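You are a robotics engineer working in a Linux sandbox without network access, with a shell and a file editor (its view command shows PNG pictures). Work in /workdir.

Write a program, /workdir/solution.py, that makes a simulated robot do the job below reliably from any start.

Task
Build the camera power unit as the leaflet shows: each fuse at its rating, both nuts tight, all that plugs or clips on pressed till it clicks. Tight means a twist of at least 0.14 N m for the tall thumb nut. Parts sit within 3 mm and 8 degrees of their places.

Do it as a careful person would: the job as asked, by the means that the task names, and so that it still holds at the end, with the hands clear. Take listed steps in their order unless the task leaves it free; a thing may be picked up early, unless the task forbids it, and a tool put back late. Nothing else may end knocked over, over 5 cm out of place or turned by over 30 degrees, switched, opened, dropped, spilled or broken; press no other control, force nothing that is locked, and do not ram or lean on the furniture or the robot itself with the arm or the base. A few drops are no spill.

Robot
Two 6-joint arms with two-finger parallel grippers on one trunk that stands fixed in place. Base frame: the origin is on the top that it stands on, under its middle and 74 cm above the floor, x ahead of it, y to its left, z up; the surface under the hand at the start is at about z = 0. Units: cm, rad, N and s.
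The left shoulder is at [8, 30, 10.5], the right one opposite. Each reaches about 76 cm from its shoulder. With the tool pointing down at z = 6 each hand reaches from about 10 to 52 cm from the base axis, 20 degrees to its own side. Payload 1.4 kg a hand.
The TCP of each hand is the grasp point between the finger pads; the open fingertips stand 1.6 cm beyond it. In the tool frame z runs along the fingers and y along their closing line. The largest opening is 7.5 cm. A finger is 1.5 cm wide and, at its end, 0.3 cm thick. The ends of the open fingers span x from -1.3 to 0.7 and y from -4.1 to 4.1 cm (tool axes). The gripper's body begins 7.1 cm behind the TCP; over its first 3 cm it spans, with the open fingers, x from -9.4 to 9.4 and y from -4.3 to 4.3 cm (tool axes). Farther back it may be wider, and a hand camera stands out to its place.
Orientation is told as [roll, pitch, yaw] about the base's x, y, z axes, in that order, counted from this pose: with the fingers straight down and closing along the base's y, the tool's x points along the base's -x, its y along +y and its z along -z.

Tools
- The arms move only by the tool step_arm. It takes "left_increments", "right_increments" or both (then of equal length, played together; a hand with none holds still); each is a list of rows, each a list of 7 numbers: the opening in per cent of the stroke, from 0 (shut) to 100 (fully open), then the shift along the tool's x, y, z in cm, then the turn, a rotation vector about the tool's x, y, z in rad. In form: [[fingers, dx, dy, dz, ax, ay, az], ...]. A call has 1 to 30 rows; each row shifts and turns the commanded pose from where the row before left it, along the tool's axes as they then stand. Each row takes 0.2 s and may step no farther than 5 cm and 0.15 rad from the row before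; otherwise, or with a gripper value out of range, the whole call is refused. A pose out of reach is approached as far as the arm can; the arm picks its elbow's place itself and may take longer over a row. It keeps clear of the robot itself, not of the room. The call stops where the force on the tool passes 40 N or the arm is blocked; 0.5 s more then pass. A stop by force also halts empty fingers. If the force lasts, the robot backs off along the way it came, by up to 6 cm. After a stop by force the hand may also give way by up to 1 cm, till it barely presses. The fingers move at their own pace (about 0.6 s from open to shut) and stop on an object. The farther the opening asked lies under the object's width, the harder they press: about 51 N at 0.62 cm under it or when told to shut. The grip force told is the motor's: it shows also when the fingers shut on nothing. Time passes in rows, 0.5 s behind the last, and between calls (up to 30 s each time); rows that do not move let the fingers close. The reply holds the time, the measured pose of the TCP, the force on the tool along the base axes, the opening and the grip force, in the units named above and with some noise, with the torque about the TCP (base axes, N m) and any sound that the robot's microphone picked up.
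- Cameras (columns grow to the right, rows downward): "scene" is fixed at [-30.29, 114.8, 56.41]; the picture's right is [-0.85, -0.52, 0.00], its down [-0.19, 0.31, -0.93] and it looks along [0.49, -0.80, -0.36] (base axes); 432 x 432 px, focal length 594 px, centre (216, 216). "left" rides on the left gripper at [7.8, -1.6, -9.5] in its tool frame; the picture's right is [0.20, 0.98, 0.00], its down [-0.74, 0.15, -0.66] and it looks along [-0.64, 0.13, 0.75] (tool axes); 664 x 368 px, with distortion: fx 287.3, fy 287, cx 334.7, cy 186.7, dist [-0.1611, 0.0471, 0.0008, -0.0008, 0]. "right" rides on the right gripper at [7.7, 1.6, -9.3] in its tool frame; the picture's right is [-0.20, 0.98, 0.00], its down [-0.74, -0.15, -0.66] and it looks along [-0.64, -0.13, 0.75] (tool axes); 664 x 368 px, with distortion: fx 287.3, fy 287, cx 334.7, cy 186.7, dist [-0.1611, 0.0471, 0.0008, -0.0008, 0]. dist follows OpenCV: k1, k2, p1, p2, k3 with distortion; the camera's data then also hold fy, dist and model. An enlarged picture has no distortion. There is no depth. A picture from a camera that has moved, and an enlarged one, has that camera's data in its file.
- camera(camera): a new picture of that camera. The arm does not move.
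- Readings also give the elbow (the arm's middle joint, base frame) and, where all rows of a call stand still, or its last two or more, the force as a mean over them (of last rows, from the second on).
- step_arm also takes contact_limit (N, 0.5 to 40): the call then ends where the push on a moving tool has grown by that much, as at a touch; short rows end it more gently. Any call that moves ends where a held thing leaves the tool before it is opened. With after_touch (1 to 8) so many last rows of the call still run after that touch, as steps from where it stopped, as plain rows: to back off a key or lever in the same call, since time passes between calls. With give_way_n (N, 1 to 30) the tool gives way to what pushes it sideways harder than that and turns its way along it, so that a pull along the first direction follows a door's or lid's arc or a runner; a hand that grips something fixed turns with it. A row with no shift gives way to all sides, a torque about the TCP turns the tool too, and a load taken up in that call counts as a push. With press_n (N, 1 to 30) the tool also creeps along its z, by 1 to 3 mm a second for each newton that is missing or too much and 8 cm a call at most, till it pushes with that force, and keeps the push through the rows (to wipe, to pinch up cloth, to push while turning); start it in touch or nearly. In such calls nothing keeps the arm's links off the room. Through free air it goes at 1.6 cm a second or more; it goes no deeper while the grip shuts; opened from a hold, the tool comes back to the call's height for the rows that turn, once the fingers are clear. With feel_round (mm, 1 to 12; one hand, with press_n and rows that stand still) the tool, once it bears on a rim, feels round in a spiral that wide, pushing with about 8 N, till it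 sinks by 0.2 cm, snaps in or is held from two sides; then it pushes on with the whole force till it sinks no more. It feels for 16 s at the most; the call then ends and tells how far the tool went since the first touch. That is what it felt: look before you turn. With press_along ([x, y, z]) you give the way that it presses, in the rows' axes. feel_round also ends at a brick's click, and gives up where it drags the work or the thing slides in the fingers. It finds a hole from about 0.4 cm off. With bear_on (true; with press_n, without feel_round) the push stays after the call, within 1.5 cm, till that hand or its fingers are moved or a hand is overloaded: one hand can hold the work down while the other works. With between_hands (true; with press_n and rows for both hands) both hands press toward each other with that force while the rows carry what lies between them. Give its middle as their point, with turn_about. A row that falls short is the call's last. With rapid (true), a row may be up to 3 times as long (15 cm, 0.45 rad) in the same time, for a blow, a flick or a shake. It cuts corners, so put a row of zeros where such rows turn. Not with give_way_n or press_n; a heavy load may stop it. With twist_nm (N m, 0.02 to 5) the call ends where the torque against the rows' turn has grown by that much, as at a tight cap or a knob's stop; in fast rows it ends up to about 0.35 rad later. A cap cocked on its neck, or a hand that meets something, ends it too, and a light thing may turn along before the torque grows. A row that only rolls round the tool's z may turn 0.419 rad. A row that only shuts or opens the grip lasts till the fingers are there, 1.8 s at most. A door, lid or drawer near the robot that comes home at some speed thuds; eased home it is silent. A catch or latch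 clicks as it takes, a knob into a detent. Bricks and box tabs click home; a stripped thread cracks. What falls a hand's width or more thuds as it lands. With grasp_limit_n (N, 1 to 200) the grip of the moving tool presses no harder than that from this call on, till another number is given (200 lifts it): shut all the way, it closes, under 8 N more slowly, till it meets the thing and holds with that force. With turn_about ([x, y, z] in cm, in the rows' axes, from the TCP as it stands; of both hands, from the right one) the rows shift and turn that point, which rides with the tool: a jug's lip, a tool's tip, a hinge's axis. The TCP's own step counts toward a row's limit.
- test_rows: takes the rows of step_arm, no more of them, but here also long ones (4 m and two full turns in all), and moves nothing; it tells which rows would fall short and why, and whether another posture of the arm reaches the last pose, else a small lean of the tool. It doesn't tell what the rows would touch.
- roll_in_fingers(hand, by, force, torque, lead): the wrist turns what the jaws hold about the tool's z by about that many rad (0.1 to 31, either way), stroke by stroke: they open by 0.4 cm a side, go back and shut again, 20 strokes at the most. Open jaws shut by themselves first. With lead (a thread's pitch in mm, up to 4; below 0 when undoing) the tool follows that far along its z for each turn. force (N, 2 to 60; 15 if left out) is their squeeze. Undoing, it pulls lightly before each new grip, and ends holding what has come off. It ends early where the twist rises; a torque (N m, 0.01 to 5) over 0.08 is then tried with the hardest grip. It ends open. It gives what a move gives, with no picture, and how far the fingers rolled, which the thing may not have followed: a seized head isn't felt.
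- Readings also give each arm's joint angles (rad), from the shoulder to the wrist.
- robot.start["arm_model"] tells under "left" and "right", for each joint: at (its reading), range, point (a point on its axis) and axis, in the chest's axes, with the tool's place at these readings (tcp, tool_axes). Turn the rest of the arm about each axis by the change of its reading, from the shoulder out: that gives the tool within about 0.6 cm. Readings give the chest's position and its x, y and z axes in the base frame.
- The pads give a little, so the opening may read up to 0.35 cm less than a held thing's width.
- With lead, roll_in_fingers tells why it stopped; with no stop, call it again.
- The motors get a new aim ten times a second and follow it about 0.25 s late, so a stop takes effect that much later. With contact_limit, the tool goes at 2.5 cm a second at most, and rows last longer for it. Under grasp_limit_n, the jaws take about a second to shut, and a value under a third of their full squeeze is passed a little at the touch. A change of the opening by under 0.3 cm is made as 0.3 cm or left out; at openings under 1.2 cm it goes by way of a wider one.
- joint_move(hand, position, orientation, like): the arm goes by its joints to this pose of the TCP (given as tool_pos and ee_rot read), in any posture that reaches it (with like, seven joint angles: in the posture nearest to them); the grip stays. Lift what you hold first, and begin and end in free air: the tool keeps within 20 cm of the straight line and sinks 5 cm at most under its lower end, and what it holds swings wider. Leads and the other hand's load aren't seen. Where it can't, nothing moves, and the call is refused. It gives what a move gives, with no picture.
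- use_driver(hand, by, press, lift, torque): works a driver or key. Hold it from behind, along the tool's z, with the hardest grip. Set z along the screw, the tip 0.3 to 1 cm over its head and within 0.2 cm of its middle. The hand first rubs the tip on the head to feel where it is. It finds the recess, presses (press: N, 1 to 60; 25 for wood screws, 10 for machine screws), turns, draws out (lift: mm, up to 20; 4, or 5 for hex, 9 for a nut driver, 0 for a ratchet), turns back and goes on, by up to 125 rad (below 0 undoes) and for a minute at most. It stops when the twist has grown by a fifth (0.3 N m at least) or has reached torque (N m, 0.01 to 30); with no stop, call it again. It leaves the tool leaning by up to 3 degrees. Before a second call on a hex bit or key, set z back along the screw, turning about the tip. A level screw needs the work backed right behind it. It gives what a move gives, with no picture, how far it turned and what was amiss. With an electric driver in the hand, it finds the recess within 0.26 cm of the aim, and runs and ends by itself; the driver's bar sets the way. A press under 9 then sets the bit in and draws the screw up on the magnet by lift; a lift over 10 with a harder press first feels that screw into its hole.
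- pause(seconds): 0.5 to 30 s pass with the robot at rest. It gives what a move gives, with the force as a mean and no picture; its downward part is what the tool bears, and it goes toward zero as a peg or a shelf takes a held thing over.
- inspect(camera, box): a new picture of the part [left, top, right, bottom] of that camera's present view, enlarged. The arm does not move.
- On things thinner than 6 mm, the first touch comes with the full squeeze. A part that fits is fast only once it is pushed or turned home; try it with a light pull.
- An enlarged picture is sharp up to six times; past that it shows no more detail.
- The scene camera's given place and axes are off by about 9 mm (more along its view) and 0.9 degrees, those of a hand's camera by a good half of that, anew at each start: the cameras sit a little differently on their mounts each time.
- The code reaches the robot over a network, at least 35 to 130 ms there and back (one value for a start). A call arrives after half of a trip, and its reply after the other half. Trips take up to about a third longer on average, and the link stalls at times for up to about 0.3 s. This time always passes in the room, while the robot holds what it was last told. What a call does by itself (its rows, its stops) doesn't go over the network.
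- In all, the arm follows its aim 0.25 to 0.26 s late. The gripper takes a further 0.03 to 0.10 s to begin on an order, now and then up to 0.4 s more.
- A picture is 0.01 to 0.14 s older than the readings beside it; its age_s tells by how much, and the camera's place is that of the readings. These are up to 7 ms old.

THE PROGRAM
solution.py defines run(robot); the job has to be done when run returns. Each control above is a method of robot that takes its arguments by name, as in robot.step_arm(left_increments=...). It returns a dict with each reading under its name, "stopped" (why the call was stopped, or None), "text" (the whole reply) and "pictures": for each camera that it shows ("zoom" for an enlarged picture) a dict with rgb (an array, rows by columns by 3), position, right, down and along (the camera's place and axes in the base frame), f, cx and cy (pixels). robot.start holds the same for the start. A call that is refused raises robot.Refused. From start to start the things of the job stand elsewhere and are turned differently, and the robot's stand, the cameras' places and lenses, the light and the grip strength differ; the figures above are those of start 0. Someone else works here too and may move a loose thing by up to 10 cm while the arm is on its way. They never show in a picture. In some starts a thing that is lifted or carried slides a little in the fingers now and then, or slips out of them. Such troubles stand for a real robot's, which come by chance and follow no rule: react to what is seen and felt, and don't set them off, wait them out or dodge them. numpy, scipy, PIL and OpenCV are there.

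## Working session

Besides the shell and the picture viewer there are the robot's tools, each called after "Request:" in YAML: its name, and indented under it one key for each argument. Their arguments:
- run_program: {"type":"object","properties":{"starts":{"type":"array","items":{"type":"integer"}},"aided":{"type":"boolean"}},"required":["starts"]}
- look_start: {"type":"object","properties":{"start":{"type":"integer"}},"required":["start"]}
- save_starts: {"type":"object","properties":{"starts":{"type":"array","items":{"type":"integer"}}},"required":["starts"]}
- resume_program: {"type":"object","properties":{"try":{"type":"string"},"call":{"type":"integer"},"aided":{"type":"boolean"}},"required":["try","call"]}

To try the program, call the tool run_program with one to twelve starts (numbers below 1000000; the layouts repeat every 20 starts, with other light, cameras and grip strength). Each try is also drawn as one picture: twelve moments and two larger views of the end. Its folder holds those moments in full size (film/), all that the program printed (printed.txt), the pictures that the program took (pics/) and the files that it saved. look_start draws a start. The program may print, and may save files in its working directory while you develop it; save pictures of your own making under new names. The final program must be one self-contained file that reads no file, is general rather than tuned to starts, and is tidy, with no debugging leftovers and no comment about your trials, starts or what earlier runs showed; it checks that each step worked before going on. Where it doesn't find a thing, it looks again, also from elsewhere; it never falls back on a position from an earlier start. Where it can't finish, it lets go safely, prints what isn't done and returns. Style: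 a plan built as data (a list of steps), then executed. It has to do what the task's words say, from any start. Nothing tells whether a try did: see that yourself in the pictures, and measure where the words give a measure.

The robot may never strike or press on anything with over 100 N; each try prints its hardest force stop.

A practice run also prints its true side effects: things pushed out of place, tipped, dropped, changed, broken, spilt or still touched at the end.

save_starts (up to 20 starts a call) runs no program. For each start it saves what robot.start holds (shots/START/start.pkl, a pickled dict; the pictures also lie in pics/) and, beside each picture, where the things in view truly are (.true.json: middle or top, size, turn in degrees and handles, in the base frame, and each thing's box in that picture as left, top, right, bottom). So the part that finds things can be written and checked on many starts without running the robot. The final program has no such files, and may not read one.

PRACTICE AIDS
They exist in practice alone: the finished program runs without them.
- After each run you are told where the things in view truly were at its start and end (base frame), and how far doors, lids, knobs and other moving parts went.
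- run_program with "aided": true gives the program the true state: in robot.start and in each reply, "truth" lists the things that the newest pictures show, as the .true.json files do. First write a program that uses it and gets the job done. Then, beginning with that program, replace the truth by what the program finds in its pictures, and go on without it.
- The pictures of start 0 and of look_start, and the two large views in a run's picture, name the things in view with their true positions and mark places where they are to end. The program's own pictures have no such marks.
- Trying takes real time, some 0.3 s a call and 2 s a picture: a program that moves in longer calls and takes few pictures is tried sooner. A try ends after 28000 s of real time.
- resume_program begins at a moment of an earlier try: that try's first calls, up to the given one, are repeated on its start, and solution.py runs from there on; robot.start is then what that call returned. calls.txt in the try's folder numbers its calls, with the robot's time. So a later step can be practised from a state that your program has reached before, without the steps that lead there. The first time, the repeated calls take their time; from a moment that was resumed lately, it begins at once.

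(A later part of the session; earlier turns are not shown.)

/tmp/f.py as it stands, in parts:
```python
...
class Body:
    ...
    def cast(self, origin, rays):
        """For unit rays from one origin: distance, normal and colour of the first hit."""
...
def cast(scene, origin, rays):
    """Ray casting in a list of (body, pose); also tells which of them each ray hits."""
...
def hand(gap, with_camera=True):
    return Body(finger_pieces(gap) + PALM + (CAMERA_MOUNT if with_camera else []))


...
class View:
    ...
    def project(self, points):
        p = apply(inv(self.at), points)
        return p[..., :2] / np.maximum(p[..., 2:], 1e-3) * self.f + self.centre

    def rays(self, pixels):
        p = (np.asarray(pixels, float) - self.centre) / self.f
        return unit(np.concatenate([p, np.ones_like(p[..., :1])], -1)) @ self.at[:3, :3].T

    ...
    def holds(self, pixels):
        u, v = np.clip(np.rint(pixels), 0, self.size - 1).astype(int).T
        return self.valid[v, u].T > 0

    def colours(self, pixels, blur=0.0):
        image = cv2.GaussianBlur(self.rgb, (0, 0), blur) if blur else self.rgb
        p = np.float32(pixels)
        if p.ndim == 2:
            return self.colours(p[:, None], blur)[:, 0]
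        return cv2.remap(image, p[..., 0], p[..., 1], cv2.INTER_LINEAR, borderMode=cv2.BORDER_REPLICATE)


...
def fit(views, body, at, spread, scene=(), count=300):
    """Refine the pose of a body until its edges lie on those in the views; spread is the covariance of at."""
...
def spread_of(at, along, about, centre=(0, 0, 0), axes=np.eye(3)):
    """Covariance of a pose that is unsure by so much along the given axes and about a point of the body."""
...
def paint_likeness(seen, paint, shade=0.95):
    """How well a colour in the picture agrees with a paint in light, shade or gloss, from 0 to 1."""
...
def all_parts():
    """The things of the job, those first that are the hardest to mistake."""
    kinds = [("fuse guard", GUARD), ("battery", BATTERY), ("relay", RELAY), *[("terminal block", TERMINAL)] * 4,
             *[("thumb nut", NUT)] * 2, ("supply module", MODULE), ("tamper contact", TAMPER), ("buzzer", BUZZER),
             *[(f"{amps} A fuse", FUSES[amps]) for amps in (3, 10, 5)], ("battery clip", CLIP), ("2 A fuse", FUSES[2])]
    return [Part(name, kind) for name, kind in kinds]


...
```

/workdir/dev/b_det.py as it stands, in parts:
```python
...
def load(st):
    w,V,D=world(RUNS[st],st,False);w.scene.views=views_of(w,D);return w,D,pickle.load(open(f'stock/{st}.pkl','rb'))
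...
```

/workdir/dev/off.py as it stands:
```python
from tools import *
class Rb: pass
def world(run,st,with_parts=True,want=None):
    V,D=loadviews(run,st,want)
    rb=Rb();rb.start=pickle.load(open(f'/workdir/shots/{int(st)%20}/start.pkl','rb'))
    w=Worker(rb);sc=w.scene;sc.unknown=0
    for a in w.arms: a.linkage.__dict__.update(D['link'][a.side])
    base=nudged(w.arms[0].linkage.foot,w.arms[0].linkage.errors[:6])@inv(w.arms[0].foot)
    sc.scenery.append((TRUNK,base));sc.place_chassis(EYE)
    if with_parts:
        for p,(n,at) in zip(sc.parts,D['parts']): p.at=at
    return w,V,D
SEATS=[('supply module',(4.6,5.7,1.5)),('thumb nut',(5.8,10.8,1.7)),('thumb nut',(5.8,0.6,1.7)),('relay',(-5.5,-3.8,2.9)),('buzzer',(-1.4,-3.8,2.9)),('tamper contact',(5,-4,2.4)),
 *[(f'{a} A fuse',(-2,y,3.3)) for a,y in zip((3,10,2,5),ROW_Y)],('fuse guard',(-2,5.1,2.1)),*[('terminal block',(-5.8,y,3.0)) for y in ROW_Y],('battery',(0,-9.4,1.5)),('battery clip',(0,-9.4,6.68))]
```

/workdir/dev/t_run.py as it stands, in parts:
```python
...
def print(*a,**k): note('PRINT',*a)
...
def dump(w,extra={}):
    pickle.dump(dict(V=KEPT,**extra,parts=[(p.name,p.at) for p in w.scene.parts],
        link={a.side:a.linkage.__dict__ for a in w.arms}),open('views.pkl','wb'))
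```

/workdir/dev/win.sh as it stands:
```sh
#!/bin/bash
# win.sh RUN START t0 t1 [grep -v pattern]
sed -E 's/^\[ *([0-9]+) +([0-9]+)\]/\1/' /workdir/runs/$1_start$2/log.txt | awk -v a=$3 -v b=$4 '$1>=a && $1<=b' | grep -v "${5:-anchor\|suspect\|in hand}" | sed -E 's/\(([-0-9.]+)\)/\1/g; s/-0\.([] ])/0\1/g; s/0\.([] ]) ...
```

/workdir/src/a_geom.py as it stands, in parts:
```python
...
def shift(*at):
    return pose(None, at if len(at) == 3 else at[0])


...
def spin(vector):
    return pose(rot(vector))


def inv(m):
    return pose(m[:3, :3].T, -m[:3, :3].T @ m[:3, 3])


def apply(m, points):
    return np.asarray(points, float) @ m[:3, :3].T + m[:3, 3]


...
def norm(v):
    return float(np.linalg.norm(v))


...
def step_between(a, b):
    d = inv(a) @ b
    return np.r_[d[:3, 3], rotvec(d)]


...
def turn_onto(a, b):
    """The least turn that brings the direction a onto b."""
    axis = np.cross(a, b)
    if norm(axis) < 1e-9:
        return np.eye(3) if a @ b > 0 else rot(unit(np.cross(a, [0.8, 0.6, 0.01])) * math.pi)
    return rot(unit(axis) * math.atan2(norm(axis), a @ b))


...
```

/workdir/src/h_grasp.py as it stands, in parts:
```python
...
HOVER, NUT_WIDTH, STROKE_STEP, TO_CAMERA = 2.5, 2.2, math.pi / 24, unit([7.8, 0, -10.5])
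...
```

View /workdir/v/a.png

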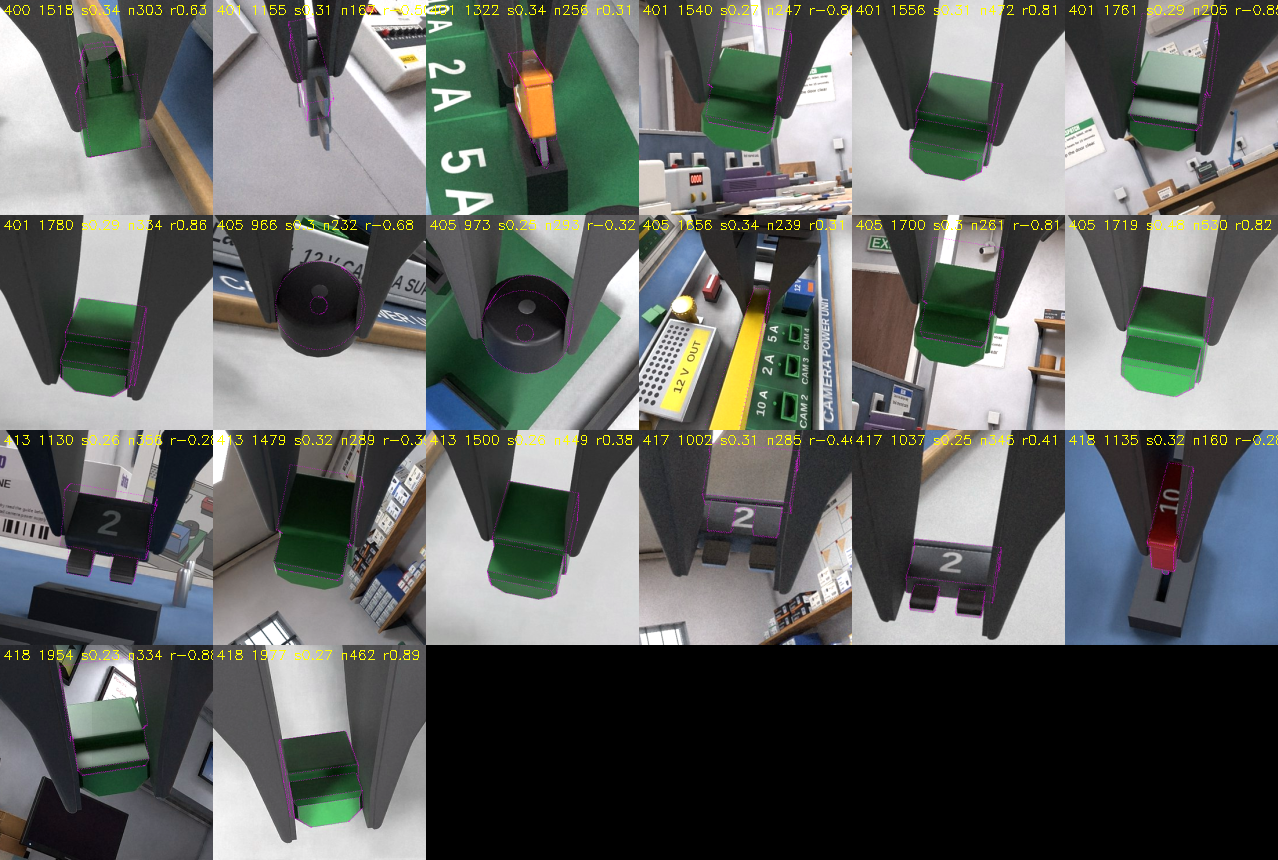

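```bash
cd /workdir/dev; sed -n '/^def unpack/,/^def loadviews/p' tools.py; cat ../src/d_vision2.py | sed -n 1,110p
```

```text
def unpack(d):
    v=View.__new__(View);v.own=[];v.__dict__.update(d);v.rgb=(d['rgb'] if d['rgb'].ndim==3 else cv2.imdecode(d['rgb'],1)).astype(np.float32)/0.8
    v.valid=np.unpackbits(d['valid'])[:v.rgb.shape[0]*v.rgb.shape[1]].reshape(v.rgb.shape[:2]);return v
def loadviews(run,start="*",want=None):
# ======================================================================== recognising a part in pictures

SIGHTLINES = spiral(200)


def paint_likeness(seen, paint, shade=0.95):
    """How well a colour in the picture agrees with a paint in light, shade or gloss, from 0 to 1."""
    a, b = seen.sum(-1, keepdims=True) + 30, paint.sum(-1, keepdims=True) + 30
    tint, true_tint = (seen + 10) / a - 1 / 3, (paint + 10) / b - 1 / 3
    depth = np.clip((tint * true_tint).sum(-1, keepdims=True) / ((true_tint ** 2).sum(-1, keepdims=True) + 1e-6), 0.8, 1.25)
    hue = (((tint - depth * true_tint) / (0.04 + 8 / a)) ** 2).sum(-1)
    light = np.log(a / b)[..., 0]
    return np.exp(-hue / 2 - np.maximum(np.maximum(light - 0.15, -light - shade), 0) ** 2 / (2 * 0.25 ** 2))


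def grown(image, by):
    return cv2.dilate(np.float32(image), np.ones((2 * by + 1,) * 2))


def as_expected(seen, paint, normal):
    """How well a picture agrees with the painted faces that it should show, give or take a pixel."""
    return grown(paint_likeness(seen, paint, 0.95 - 0.6 * np.clip(normal[..., 2], 0, 1)), 1)


class Looks:
    """For each sightline: points spread over the faces of a body that show, and points on its edges that show."""

    FACES, EDGES = 60, 60

    def __init__(self, body):
        self.paints = np.unique([p.colour for p in body.pieces], axis=0)
        order = np.arange(6 * self.FACES * 4)
        disc = np.sqrt((order + 0.5) / len(order))[:, None] * np.c_[np.cos(GOLDEN * order), np.sin(GOLDEN * order)]
        faces, paint, area, edges, along = [], [], [], [], []
        for line in SIGHTLINES:
            away = 14 + 2 * body.radius
            view = View({"rgb": np.zeros((600, 600, 1)), "f": 280 * away / body.radius / 1.1, "cx": 300, "cy": 300},
                        pose(turn_onto(Z, -line), body.middle + away * line), 1)
            rays = view.rays(300 + 280 * disc)
            reach, _, colour = body.cast(view.eye, rays)
            hit = np.flatnonzero(np.isfinite(reach))
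            area.append(len(hit) / len(order) * math.pi * (1.1 * body.radius) ** 2)
            hit = hit[np.linspace(0, len(hit) - 1, self.FACES).astype(int)]
            faces.append(view.eye + rays[hit] * reach[hit, None])
            paint.append(np.abs(colour[hit, None] - self.paints).sum(2).argmin(1))
            shown = Edges(view, body, EYE, [], self.EDGES)
            some = np.linspace(0, len(shown.points) - 1, self.EDGES).astype(int)
            edges.append(shown.points[some])
            along.append(unit(np.diff(body.ends[shown.edge[some]], axis=1)[:, 0]))
        self.paint, self.area, self.along = np.array(paint), np.array(area), np.array(along, np.float32)
        self.points = np.float32(np.concatenate([faces, edges], 1) - body.middle)
        self.area /= self.area.mean()


looks = functools.lru_cache(None)(Looks)


class Clues:
    """A small picture centred on a place, as maps of what speaks for each paint and for edges of each direction."""

    SIZE, BINS = 160, 12

    def __init__(self, view, body, place, reach, scene):
        self.looks, self.eye = looks(body), view.eye
        self.turn = view.at[:3, :3] @ turn_onto(Z, unit(apply(inv(view.at), place)))
        self.scale = self.SIZE / 2 / (1.1 * body.radius + reach)
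        self.f = self.scale * norm(place - view.eye)
        grid = np.stack(np.meshgrid(*[np.arange(self.SIZE) - self.SIZE / 2] * 2), -1) / self.f
        rays = unit(np.dstack([grid, np.ones(grid.shape[:2])])) @ self.turn.T
        pixels = view.project(view.eye + rays)
        seen = view.colours(pixels, max(0.45 * view.f / self.f, 0.4))
        distance, normal, behind, which = (x.reshape(*seen.shape[:2], *x.shape[1:])
                                      for x in cast([*scene, *view.own], view.eye, rays.reshape(-1, 3)))
        hidden = (distance < norm(place - view.eye) - body.radius - reach) | ~view.holds(pixels.reshape(-1, 2)).reshape(which.shape)
        usual = as_expected(seen, behind, normal) * (which >= 0)
        self.paints = np.float32([np.where(hidden, 0, 1.3 * paint_likeness(seen, p) * (1 - 0.77 * usual) - 0.3)
                                  for p in self.looks.paints])
        level = cv2.GaussianBlur(np.linalg.norm(seen, axis=2), (0, 0), 1) + 30
        dx, dy = (cv2.Sobel(seen, -1, *d) / (4 * level[..., None]) for d in ((1, 0), (0, 1)))
        a, b = (dx * dx - dy * dy).sum(2), 2 * (dx * dy).sum(2)
        strength, heading = np.hypot(a, b), np.arctan2(b, a)
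        strength = strength / (strength + 0.09 ** 2) * (cv2.dilate(np.uint8(hidden), np.ones((5, 5))) == 0)
        self.edges = np.float32([strength * np.exp(4 * (np.cos(heading - 2 * math.pi * k / self.BINS) - 1))
                                 for k in range(self.BINS)])

    def soften(self, slack):
        """Make the maps forgive a pose that is off by about slack cm."""
        width = max(slack * self.scale, 0.7)
        disc = cv2.getStructuringElement(cv2.MORPH_ELLIPSE, (2 * int(width) + 1,) * 2)
        edges = [cv2.GaussianBlur(cv2.dilate(e, disc), (0, 0), 0.6 * width) for e in self.edges]
        usual = cv2.GaussianBlur(np.mean(edges, 0), (0, 0), 2 * width)
        self.maps = np.float32([*(e - 0.7 * usual for e in edges),
                                *(cv2.GaussianBlur(p, (0, 0), 0.5 * width) for p in self.paints)]).ravel()

    def pixels(self, local):
        return local[..., :2] / local[..., 2:] * np.float32(self.f)

    def rate(self, turns, middles):
        """The merit of each turn of the body with each of the places given for its middle."""
        middles = np.float32((middles - self.eye) @ self.turn)
        turns, anchor = np.float32(self.turn.T @ turns), middles.mean(1, keepdims=True)
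        line = ((-anchor @ turns)[:, 0] @ np.float32(SIGHTLINES.T)).argmax(1)
        back, faces = turns.transpose(0, 2, 1), self.looks.FACES
        local = self.looks.points[line] @ back + anchor
        along = self.looks.along[line] @ back
        along = along[..., :2] - local[:, faces:, :2] * (along[..., 2:] / local[:, faces:, 2:])
        bins = np.rint(np.arctan2(along[..., 0], -along[..., 1]) * (self.BINS / math.pi)).astype(int) % self.BINS
        spots = self.pixels(local) + self.SIZE / 2
        shifts = np.rint(self.pixels(middles) - self.pixels(anchor)).astype(np.int32) @ np.int32([1, self.SIZE])
        index = np.clip(np.rint(spots), 0, self.SIZE - 1).astype(np.int32) @ np.int32([1, self.SIZE])
```

```bash
cd /workdir/dev; cat > b_hand.py <<'E'
"""in-hand refit benchmark: fits for the true prior and a disturbed one -> hand.pkl"""
from off import *
K={p.name:p for p in all_parts()};R=np.random.default_rng(0);out=[]
def paint(view,body,at,others):
    o=view.project(apply(at,body.corners));px=np.stack(np.meshgrid(*np.linspace(o.min(0),o.max(0),30).T),-1).reshape(-1,2)
    _,_,col,which=cast([(body,at),*others],view.eye,view.rays(px));m=(which==0)&view.holds(px)
    return paint_likeness(view.colours(px),col,1.6)[m].mean() if m.sum()>10 else 0
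for s in map(int,sys.argv[1:]):
    w,V,D=world(30,s,False,lambda d:d['tag']=='hand')
    rel=[inv(v.hand)@v.part_at for v in V]
    for i in range(1,len(V)-1):
        v,p=V[i],K[V[i].name]
        if V[i-1].name!=v.name or V[i-1].side!=v.side or v.time-V[i-1].time>20 or abs(V[i-1].gap-v.gap)>0.1: continue
        st=step_between(rel[i-1],rel[i]);jump=norm(st[3:])>0.25
        if jump and i>1 and norm(step_between(rel[i-2],rel[i-1])[3:])>0.25 and v.time-V[i-2].time<40: continue
        if not jump and (v.time-V[i-1].time<4 and R.random()>0.08 or R.random()>0.5): continue
        v.own=[(hand(round(max(v.gap,0),1),False),v.hand)];around=w.scene.ground
        for disturbed in (0,1):
            held=rel[i-1]
            if disturbed:
                if jump: continue
                held=shift(R.normal(0,0.15,3)*(1,0,1))@shift(0.8*Z)@spin(Y*R.choice([-1,1])*R.uniform(0.15,0.6))@shift(-0.8*Z)@held
            at=v.hand@held;pads=apply(inv(held),0.8*Z)
            def fitted(along,about,turned=0.0):
                guess=at@shift(pads)@spin(turned*held[1,:3])@shift(-pads)
                sp=spread_of(guess,(along,0.05,min(along,0.02+along**2)),(0.02,about,0.02),pads,v.hand[:3,:3]@turn_onto(Z,-TO_CAMERA))
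                f=fit([v],p.body,guess,sp,around);e=step_between(v.hand@rel[i-1],f.at)
                return (f.support,f.count,paint(v,p.body,f.at,v.own),norm(e[3:]),norm(apply(f.at,p.body.middle)-apply(v.hand@rel[i-1],p.body.middle)),norm(apply(f.at,pads)-apply(at,pads)),norm(step_between(at,f.at)[3:]))
            out.append(dict(s=s,t=v.time,name=v.name,jump=jump,dist=disturbed,narrow=[fitted(0.08*k,0.06*k) for k in (1,1,0.5)],wide=[fitted(0.3,0.2,t) for t in (0,0,0,0.35,-0.35,0.7,-0.7)]))
pickle.dump(out,open(f'hand{sys.argv[1]}.pkl','wb'));print(len(out))
E
time (python3 b_hand.py 400 401 405 410 & python3 b_hand.py 413 417 418; wait)
```

```text
144
182
real	1m6.087s
user	1m56.298s
sys	0m2.837s
```

```bash
cd /workdir/dev; cat > x3.py <<'E'
import pickle,numpy as np
O=pickle.load(open('hand400.pkl','rb'))+pickle.load(open('hand413.pkl','rb'))
np.set_printoptions(precision=2,suppress=True,linewidth=200)
for o in O:
    if o['jump']:
        n=max(o['narrow']);w=max(o['wide']);print(o['s'],round(o['t']),o['name'][:8],np.array(n[:5]),np.array(w[:5]))
def run(name,merit,factor,gate):
    bad=[0,0];cnt=[0,0];L=[]
    for o in O:
        n=max(o['narrow'],key=merit);f=n
        if gate(n): f=max([n]+[w for w in o['wide'] if merit(w)>factor*merit(n) and w[5]<0.9 and w[0]>0.2],key=merit)
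        b=f[3]>0.15 or f[4]>0.3;cnt[o['dist']]+=1;bad[o['dist']]+=b
        if b and not o['dist']: L.append(f"{o['s']}:{o['t']:.0f}")
    print(name,bad,cnt,*L)
G=lambda n:n[0]<0.3
run('narrow',lambda f:f[0],9,G)
run('old',lambda f:f[0],1.2,G)
for k in (1.1,1.2,1.35):
  run(f'sum {k}',lambda f:f[0]*f[1],k,G)
  run(f'sqrt*paint {k}',lambda f:f[0]*f[1]**.5*(f[2]+.05)**2,k,G)
  run(f'sum*paint {k}',lambda f:f[0]*f[1]*(f[2]+.05)**2,k,G)
E
python3 x3.py
```

```text
401 1322 5 A fuse [  0.23 236.     0.75   0.07   0.11] [  0.37 307.     0.84   0.4    0.48]
401 1540 terminal [  0.21 450.     0.89   0.01   0.01] [  0.28 243.     0.66   0.8    0.67]
401 1556 terminal [  0.07 250.     0.56   0.01   0.  ] [  0.3  473.     0.78   0.81   0.67]
401 1780 terminal [  0.05 204.     0.6    0.01   0.02] [  0.28 333.     0.91   0.86   0.71]
405 562 thumb nu [  0.16 440.     0.7    0.04   0.08] [  0.43 281.     0.93   0.61   0.96]
405 870 relay [  0.04 445.     0.8    0.12   0.28] [  0.14 492.     0.81   0.49   0.46]
405 1656 fuse gua [  0.17 152.     0.95   0.     0.02] [  0.31 254.     0.87   0.39   1.93]
405 1719 terminal [  0.19 311.     0.68   0.05   0.13] [  0.47 530.     0.91   0.82   0.95]
410 450 thumb nu [  0.15 436.     0.7    0.04   0.1 ] [  0.46 244.     0.9    0.53   0.69]
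410 1321 fuse gua [  0.37 182.     0.91   0.03   0.06] [  0.39 182.     0.9    0.06   0.22]
413 1130 2 A fuse [  0.13 305.     0.8    0.02   0.02] [  0.22 325.     0.85   0.26   0.19]
413 1479 terminal [  0.23 449.     0.75   0.01   0.02] [  0.31 288.     0.7    0.39   0.24]
413 1500 terminal [  0.17 301.     0.9    0.02   0.02] [  0.26 448.     0.93   0.38   0.23]
417 492 thumb nu [  0.14 488.     0.65   0.07   0.12] [  0.27 291.     0.58   0.9    0.89]
418 948 buzzer [  0.05 334.     0.87   0.07   0.08] [  0.34 268.     0.95   0.78   0.32]
418 1977 terminal [  0.09 341.     0.44   0.01   0.01] [  0.26 463.     0.75   0.9    0.8 ]
narrow [2, 119] [171, 155] 400:1330 418:1751
old [23, 33] [171, 155] 400:201 400:1330 401:1166 401:1322 401:1540 401:1556 401:1780 405:562 405:1656 405:1719 405:2103 410:450 413:1118 413:1130 413:1390 413:1408 413:1479 413:1500 417:492 418:948 418:1751 418:1977 418:2275
sum 1.1 [21, 41] [171, 155] 400:201 400:775 400:1330 401:1166 401:1322 401:1556 401:1780 405:562 405:1640 405:1656 405:1706 405:1719 405:2103 410:450 413:1118 413:1130 413:1408 413:1500 418:948 418:1254 418:1977
sqrt*paint 1.1 [23, 33] [171, 155] 400:201 400:775 400:891 400:1330 401:1166 401:1322 401:1556 401:1780 405:562 405:1640 405:1656 405:1719 405:2103 410:450 413:1118 413:1130 413:1390 413:1408 413:1500 417:492 418:948 418:1977 418:2275
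sum*paint 1.1 [23, 38] [171, 155] 400:201 400:775 400:891 400:1330 401:1166 401:1322 401:1556 401:1780 405:562 405:1640 405:1656 405:1706 405:1719 405:2103 410:450 413:1118 413:1130 413:1390 413:1408 413:1500 418:948 418:1254 418:1977
sum 1.2 [18, 44] [171, 155] 400:201 400:1330 401:1166 401:1322 401:1556 401:1780 405:562 405:1640 405:1656 405:1706 405:1719 405:2103 410:450 413:1130 413:1408 413:1500 418:948 418:1977
sqrt*paint 1.2 [20, 36] [171, 155] 400:201 400:891 400:1330 401:1166 401:1322 401:1556 401:1780 405:562 405:1640 405:1656 405:1719 405:2103 410:450 413:1130 413:1390 413:1408 413:1500 418:948 418:1977 418:2275
sum*paint 1.2 [21, 41] [171, 155] 400:201 400:891 400:1330 401:1166 401:1322 401:1556 401:1780 405:562 405:1640 405:1656 405:1706 405:1719 405:2103 410:450 413:1130 413:1390 413:1408 413:1500 418:948 418:1254 418:1977
sum 1.35 [18, 49] [171, 155] 400:201 400:1330 401:1166 401:1322 401:1556 401:1780 405:562 405:1640 405:1656 405:1706 405:1719 405:2103 410:450 413:1130 413:1408 413:1500 418:948 418:1977
sqrt*paint 1.35 [18, 43] [171, 155] 400:201 400:1330 401:1166 401:1322 401:1556 401:1780 405:562 405:1640 405:1656 405:1719 405:2103 410:450 413:1130 413:1390 413:1408 413:1500 418:948 418:1977
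sum*paint 1.35 [19, 46] [171, 155] 400:201 400:1330 401:1166 401:1322 401:1556 401:1780 405:562 405:1640 405:1656 405:1706 405:1719 405:2103 410:450 413:1130 413:1390 413:1408 413:1500 418:948 418:1977
```

```bash
cd /workdir; W=150 dev/win.sh 030 405 1707 1800 "suspect" | head -40; for s in 400 401 405 410 413 417 418; do echo "== $s"; grep PRINT runs/030_start$s/log.txt | grep -v "in place" | sed -E 's/\[ *([0-9]+) +[0-9]+\] PRINT/\1/' | cut -c1-70 | tr '\n' ';'; echo; done
```

```text
1707 anchor right .53 952 [ .03 -.01 .01 0 0 0]
1707 sight terminal block .1 795 [-.09 -.16 -.16] [-.02 -.01 -.03]
1707 PRINT terminal block: the other hand did not see it
1719 anchor left .45 543 [-.03 0 -.04 0 0 0]
1719 in hand terminal block .48 530 [ .89 -.08 -.3] [ .03 .82 -.01] gap 1.5
1726 sight terminal block .45 675 [-.07 .06 .01] [-.03 -.04 -.01]
1726 left at [ .12 -.01 -.02 -.26 0 .01] sure True
1726 PRINT terminal block: no free way for the left arm
1730 PRINT terminal block: no free way for the left arm
1736 PRINT terminal block: no free way for the left arm
1742 PRINT terminal block: no free way for the left arm
1749 PRINT terminal block: no free way for the left arm
1756 PRINT terminal block: no free way for the left arm
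1769 anchor left .58 659 [-.02 -.03 -.04 0 0 0]
1769 examine terminal block [1.84, 1.4, 1.39] [1.78, 1.2, 1.11] .67 .8
1769 shove terminal block [-15.91 7.82 .62] [-1.28 -.23 0] right
1780 anchor right .5 430 [-.04 .04 .02 0 0 0]
1780 sight terminal block .45 588 [-.03 0 .02] [.01 .01 0]
1787 shoved [-.14 -.62 -.11 .01 -.01 0] [3.1, 2.9, 2.0]
1797 anchor left .49 465 [ .06 .07 0 0 0 0]
1797 examine terminal block [2.09, 1.67, 1.65] [2.01, 1.33, 1.3] .7 1.22
1797 plan terminal block (9.02, [('l', False, .51, .51), ('l', True, 1.0, .02), ('l', True, .87, .87)])
1797 with handover 7.76 2
== 400
1057 2 A fuse: the grip missed it;1155 5 A fuse: there is no room to grip it or to shove it;1330 fuse guard: it has slid in the fingers;1532 terminal block: the other hand did not see it;
== 401
1166 2 A fuse: it has slid in the fingers;1548 terminal block: the other hand did not see it;1769 terminal block: the other hand did not see it;
== 405
926 buzzer: it has slid in the fingers;952 buzzer: the left hand met something;973 buzzer: it has slid in the fingers;1045 buzzer: it has slid in the fingers;1306 3 A fuse: it does not click;1707 terminal block: the other hand did not see it;1726 terminal block: no free way for the left arm;1730 terminal block: no free way for the left arm;1736 terminal block: no free way for the left arm;1742 terminal block: no free way for the left arm;1749 terminal block: no free way for the left arm;1756 terminal block: no free way for the left arm;
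== 410
1296 fuse guard: it does not go in;1716 battery: the right hand met something;
== 413
1145 2 A fuse: it has slid in the fingers;1178 2 A fuse: the right hand met something;1308 5 A fuse: it does not click;1486 terminal block: the other hand did not see it;1864 terminal block: it does not click;1904 terminal block: it does not click;2040 terminal block: it does not go in;2073 terminal block: something has been moved;
== 417
1028 2 A fuse: the grip missed it;1634 battery: it does not lie where it was seen;
== 418
176 supply module: something has been moved;1180 10 A fuse: it does not click;1196 10 A fuse: it does not lie where it was seen;1306 2 A fuse: the grip missed it;1446 5 A fuse: the grip missed it;1461 5 A fuse: it does not lie where it was seen;1830 terminal block: the other hand did not see it;1963 terminal block: the other hand did not see it;
```

```bash
cd /workdir; W=135 dev/win.sh 030 405 900 975 "anchor\|suspect\|examine\| bear \|line up" | head -40;  W=135 dev/win.sh 030 410 1700 1730 "anchor\|suspect\|examine\| bear \|line up"; W=135 dev/win.sh 030 400 1140 1175 "anchor\|suspect\| bear \|line up"
```

```text
912 sight buzzer .43 333 [ .02 -.04 -.05] [0 0 0]
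916 at part [ .13 -.03 .14 0 0 0] [-2.7, 5.7, -.7]
917 gripped 1.92 2.1 60.1
918 in hand buzzer .25 237 [-.13 -.02 -.1] [0 .01 .01] gap 1.92
926 in hand buzzer .47 236 [-.02 -.01 .03] [.01 0 .03] gap 1.92
926 PRINT buzzer: it has slid in the fingers
934 in hand buzzer .5 238 [-.02 .01 .02] [-.01 0 0] gap 1.92
941 sight buzzer .58 391 [ .17 .06 -.11] [ 0 -.03 .01]
941 left at [ .12 .09 -.1 -.01 -.03 -.02] sure False
942 plan buzzer (2.7, [('l', True, .31, .87)])
948 sight buzzer .48 364 [ .08 -.19 -.11] [ .01 -.03 .1]
951 said left left hand out of reach, approached as far as the arm can: row 1 (row 1: the arm would meet the robot's body; short by .4 
952 PRINT buzzer: the left hand met something
956 plan buzzer (3.27, [('l', True, .21, .8)])
960 sight buzzer .51 357 [ .1 -.11 -.09] [ .04 .01 -.04]
965 at part [ .06 .04 .05 0 .01 0] [-.1, 3.7, 5.0]
966 gripped 1.92 2.1 60.0
966 in hand buzzer .3 232 [-.47 -.04 0] [0 -.68 0] gap 1.92
973 in hand buzzer .25 293 [0 .01 -.04] [-.01 -.32 -.01] gap 1.92
973 PRINT buzzer: it has slid in the fingers
1703 sight battery .55 296 [ .06 -.01 -.1] [ 0 0 0]
1707 at part [ .06 .06 .12 0 0 0] [5.0, .6, 2.0]
1708 gripped 4.28 4.265 55.9
1711 in hand battery .23 238 [ .37 0 .47] [-.02 .21 -.01] gap 4.36
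1714 said right stopped in row 5 (right hand): the force on the tool passed its limit at 40 N (the readings are from after the stop); t
1716 PRINT battery: the right hand met something
1722 in hand battery .31 290 [-.03 .08 0] [ .01 -.01 -.01] gap 4.28
1728 sight battery .31 315 [-.09 .05 -.25] [-.02 0 -.01]
1728 left at [ .32 .13 .69 0 .01 -.01] sure True
1141 in hand 2 A fuse .39 274 [-.01 -.01 .03] [0 -.02 -.01] gap .44
1143 in hand 2 A fuse .37 277 [-.02 0 .01] [0 -.01 .01] gap .44
1144 in hand 2 A fuse .35 272 [-.01 .01 0] [-.02 0 0] gap .44
1144 stands at [ .01 .16 .58 .01 .02 0] sight [-.15 .66 .74] rest .5
1145 pushed 9 0 [-.02 -.15 .44] [0 -.01 0] [-.8, .3, 8.6]
1147 pushed 16 0 [-.01 -.14 .31] [ 0 0 0] [-.9, -.3, 14.9]
1147 said left heard: snap step_arm
1148 pushed 22 0 [ .03 -.11 -.09] [ 0 0 -.01] [.1, -1.0, 21.2]
1152 PRINT 2 A fuse: in place
1152 ===== 5 A fuse call 733
1155 examine 5 A fuse [2.16, 1.88, 1.66] [1.85, 1.23] .62 .0
1155 PRINT 5 A fuse: there is no room to grip it or to shove it
1158 examine 5 A fuse [2.05, 1.64, 1.61] [1.68, 1.3, 1.05] .38 .0
1158 shove 5 A fuse [-2.82 30.27 .58] [-.78 -1.34 0] left
1162 sight 5 A fuse .26 173 [-.14 -.35 .05] [-.11 .03 .08]
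1169 shoved [-.05 .43 .01 -.01 0 0] [2.1, 1.5, 1.1]
1172 examine 5 A fuse [2.08, 1.75, 1.73] [1.84, 1.39, 1.37] .45 .0
1172 shove 5 A fuse [-3.45 29.1 1.28] [-.23 -1.28 0] left
```

```bash
cd /workdir; W=260 dev/win.sh 030 410 1690 1790 "suspect\|examine" | head -32; grep -h "force on the tool passed" runs/030_start*/log.txt | cut -c1-110
```

```text
1690 pushed 9 0 [ .01 .12 -.04] [ .01 -.01 0] [-.7, .5, 5.2]
1692 pushed 16 0 [ .01 .11 -.07] [ .01 0 0] [-2.0, -1.1, 14.4]
1692 said right heard: snap step_arm
1693 pushed 22 0 [ .14 .17 -.26] [ .01 0 0] [-1.0, 1.0, 19.4]
1696 PRINT terminal block: in place
1696 ===== battery call 1197
1698 anchor right .58 657 [ .03 .05 .05 0 0 0]
1698 plan battery (1.55, [('r', True, .72, .72)])
1703 anchor right .5 1214 [ .03 -.03 -.03 0 0 0]
1703 sight battery .55 296 [ .06 -.01 -.1] [ 0 0 0]
1707 at part [ .06 .06 .12 0 0 0] [5.0, .6, 2.0]
1708 gripped 4.28 4.265 55.9
1711 in hand battery .23 238 [ .37 0 .47] [-.02 .21 -.01] gap 4.36
1714 anchor right .43 588 [-.11 -.06 .02 -.01 0 0]
1714 said right stopped in row 5 (right hand): the force on the tool passed its limit at 40 N (the readings are from after the stop); the commanded pose is now the measured one step_arm
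1716 PRINT battery: the right hand met something
1722 anchor right .57 337 [-.02 -.03 -.04 0 0 0]
1722 in hand battery .31 290 [-.03 .08 0] [ .01 -.01 -.01] gap 4.28
1728 sight battery .31 315 [-.09 .05 -.25] [-.02 0 -.01]
1728 left at [ .32 .13 .69 0 .01 -.01] sure True
1737 anchor left .56 537 [-.09 .05 .01 -.01 0 0]
1737 plan battery (1.79, [('r', True, .4, .4)])
1747 anchor right .54 392 [ .01 -.01 -.05 0 0 0]
1747 sight battery .65 307 [-.18 -.06 -.02] [ .01 0 0]
1752 at part [ .06 .07 .05 0 0 0] [.5, -.4, 1.2]
1753 gripped 4.28 4.265 56.2
1755 in hand battery .52 224 [.02 0 .05] [ .01 -.01 0] gap 4.28
1760 anchor right .48 474 [-.03 -.11 -.09 0 0 0]
1762 in hand battery .43 222 [-.01 0 -.01] [0 0 0] gap 4.28
1762 line up [-.55 -.15 -.41] [-.56 -.17 -.32 -.01 .03 0]
1763 in hand battery .43 224 [-.01 -.01 0] [ 0 0 0] gap 4.28
1763 line up [-.1 -.05 -.02] [-.11 -.13 0 0 0 0]
[1556 3384] said left stopped in row 8 (left hand): the force on the tool passed its limit at 58 N (the readin
[1780 3783] said left stopped in row 9 (left hand): the force on the tool passed its limit at 50 N (the readin
[1714 3874] said right stopped in row 5 (right hand): the force on the tool passed its limit at 40 N (the read
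```

```bash
cd /workdir; cp -r src src_bak12; cat dev/ed.py; grep -n "clicks" src/*.py | cut -c1-170; grep -n "def turn_onto" -A8 src/a_geom.py
```

```text
def _p(p):
    if not p.endswith(('.py','.md','.sh')): p+='.py'
    return '/workdir/'+(p if '/' in p else 'src/'+p)
def sub(p,*pairs):
    p=_p(p);s=open(p).read()
    for a,b in zip(pairs[::2],pairs[1::2]):
        assert s.count(a)==1,(p,a,s.count(a))
        s=s.replace(a,b)
    open(p,'w').write(s)
def span(p,a,b,new):
    """replace from a up to (not including) b"""
    p=_p(p);s=open(p).read()
    assert s.count(a)==1,(p,a,s.count(a))
    i=s.index(a);j=s.index(b,i+1) if b else len(s)
    open(p,'w').write(s[:i]+new+s[j:])
src/g_scene.py:25:        self.unknown, self.clicks, self.upset, self.unfastened = 7.0, 0, False, None
src/g_scene.py:55:        """Count the clicks that the robot hears; a pop tells that the part at the arm's fingers has come off again."""
src/g_scene.py:56:        self.clicks += bool(re.search("heard.*(snap|click)", text))
src/g_scene.py:58:            self.clicks -= 1
src/j_hands.py:259:        arm, part, kind, clicks = hold.arm, hold.part, hold.part.kind, self.scene.clicks
src/j_hands.py:271:        if for_good and kind.fastening == "click" and self.scene.clicks > clicks:
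src/j_hands.py:386:        clicks, unloaded, most, point = self.scene.clicks, arm.drift, arm.strength(tool), apply(tool, arm.point)
src/j_hands.py:395:            if self.scene.clicks == clicks:
src/j_hands.py:399:            if self.scene.clicks > clicks or norm(off[:2]) > 0.45 or off[2] < -0.5:
src/j_hands.py:402:        arm.follow([arm.aim_for(shift(Z * (self.scene.clicks == clicks) * max(off[2], 0)) @ tool, 1.0)] * 2, 1.5)
src/j_hands.py:406:        hold, kind, clicks, pushes = arm.load, arm.load.part.kind, self.scene.clicks, 0
src/j_hands.py:412:            if fastening == "click" and self.scene.clicks == clicks and (entered is None or entered and arm.strength(arm.tool) > 22):
src/j_hands.py:415:                if self.scene.clicks == clicks:
src/j_hands.py:418:            if self.scene.clicks > clicks:
src/j_hands.py:476:        """Press on a part from above, with shut fingers, until it clicks."""
src/j_hands.py:484:        tool, clicks = tools[costs[arm].argmin()], self.scene.clicks
src/j_hands.py:491:        note("pressed home", self.scene.clicks > clicks)
src/j_hands.py:492:        if self.scene.clicks <= clicks and not part.clicked:
82:def turn_onto(a, b):
83-    """The least turn that brings the direction a onto b."""
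84-    axis = np.cross(a, b)
85-    if norm(axis) < 1e-9:
86-        return np.eye(3) if a @ b > 0 else rot(unit(np.cross(a, [0.8, 0.6, 0.01])) * math.pi)
87-    return rot(unit(axis) * math.atan2(norm(axis), a @ b))
88-
89-
90-def adjoint(m):
```

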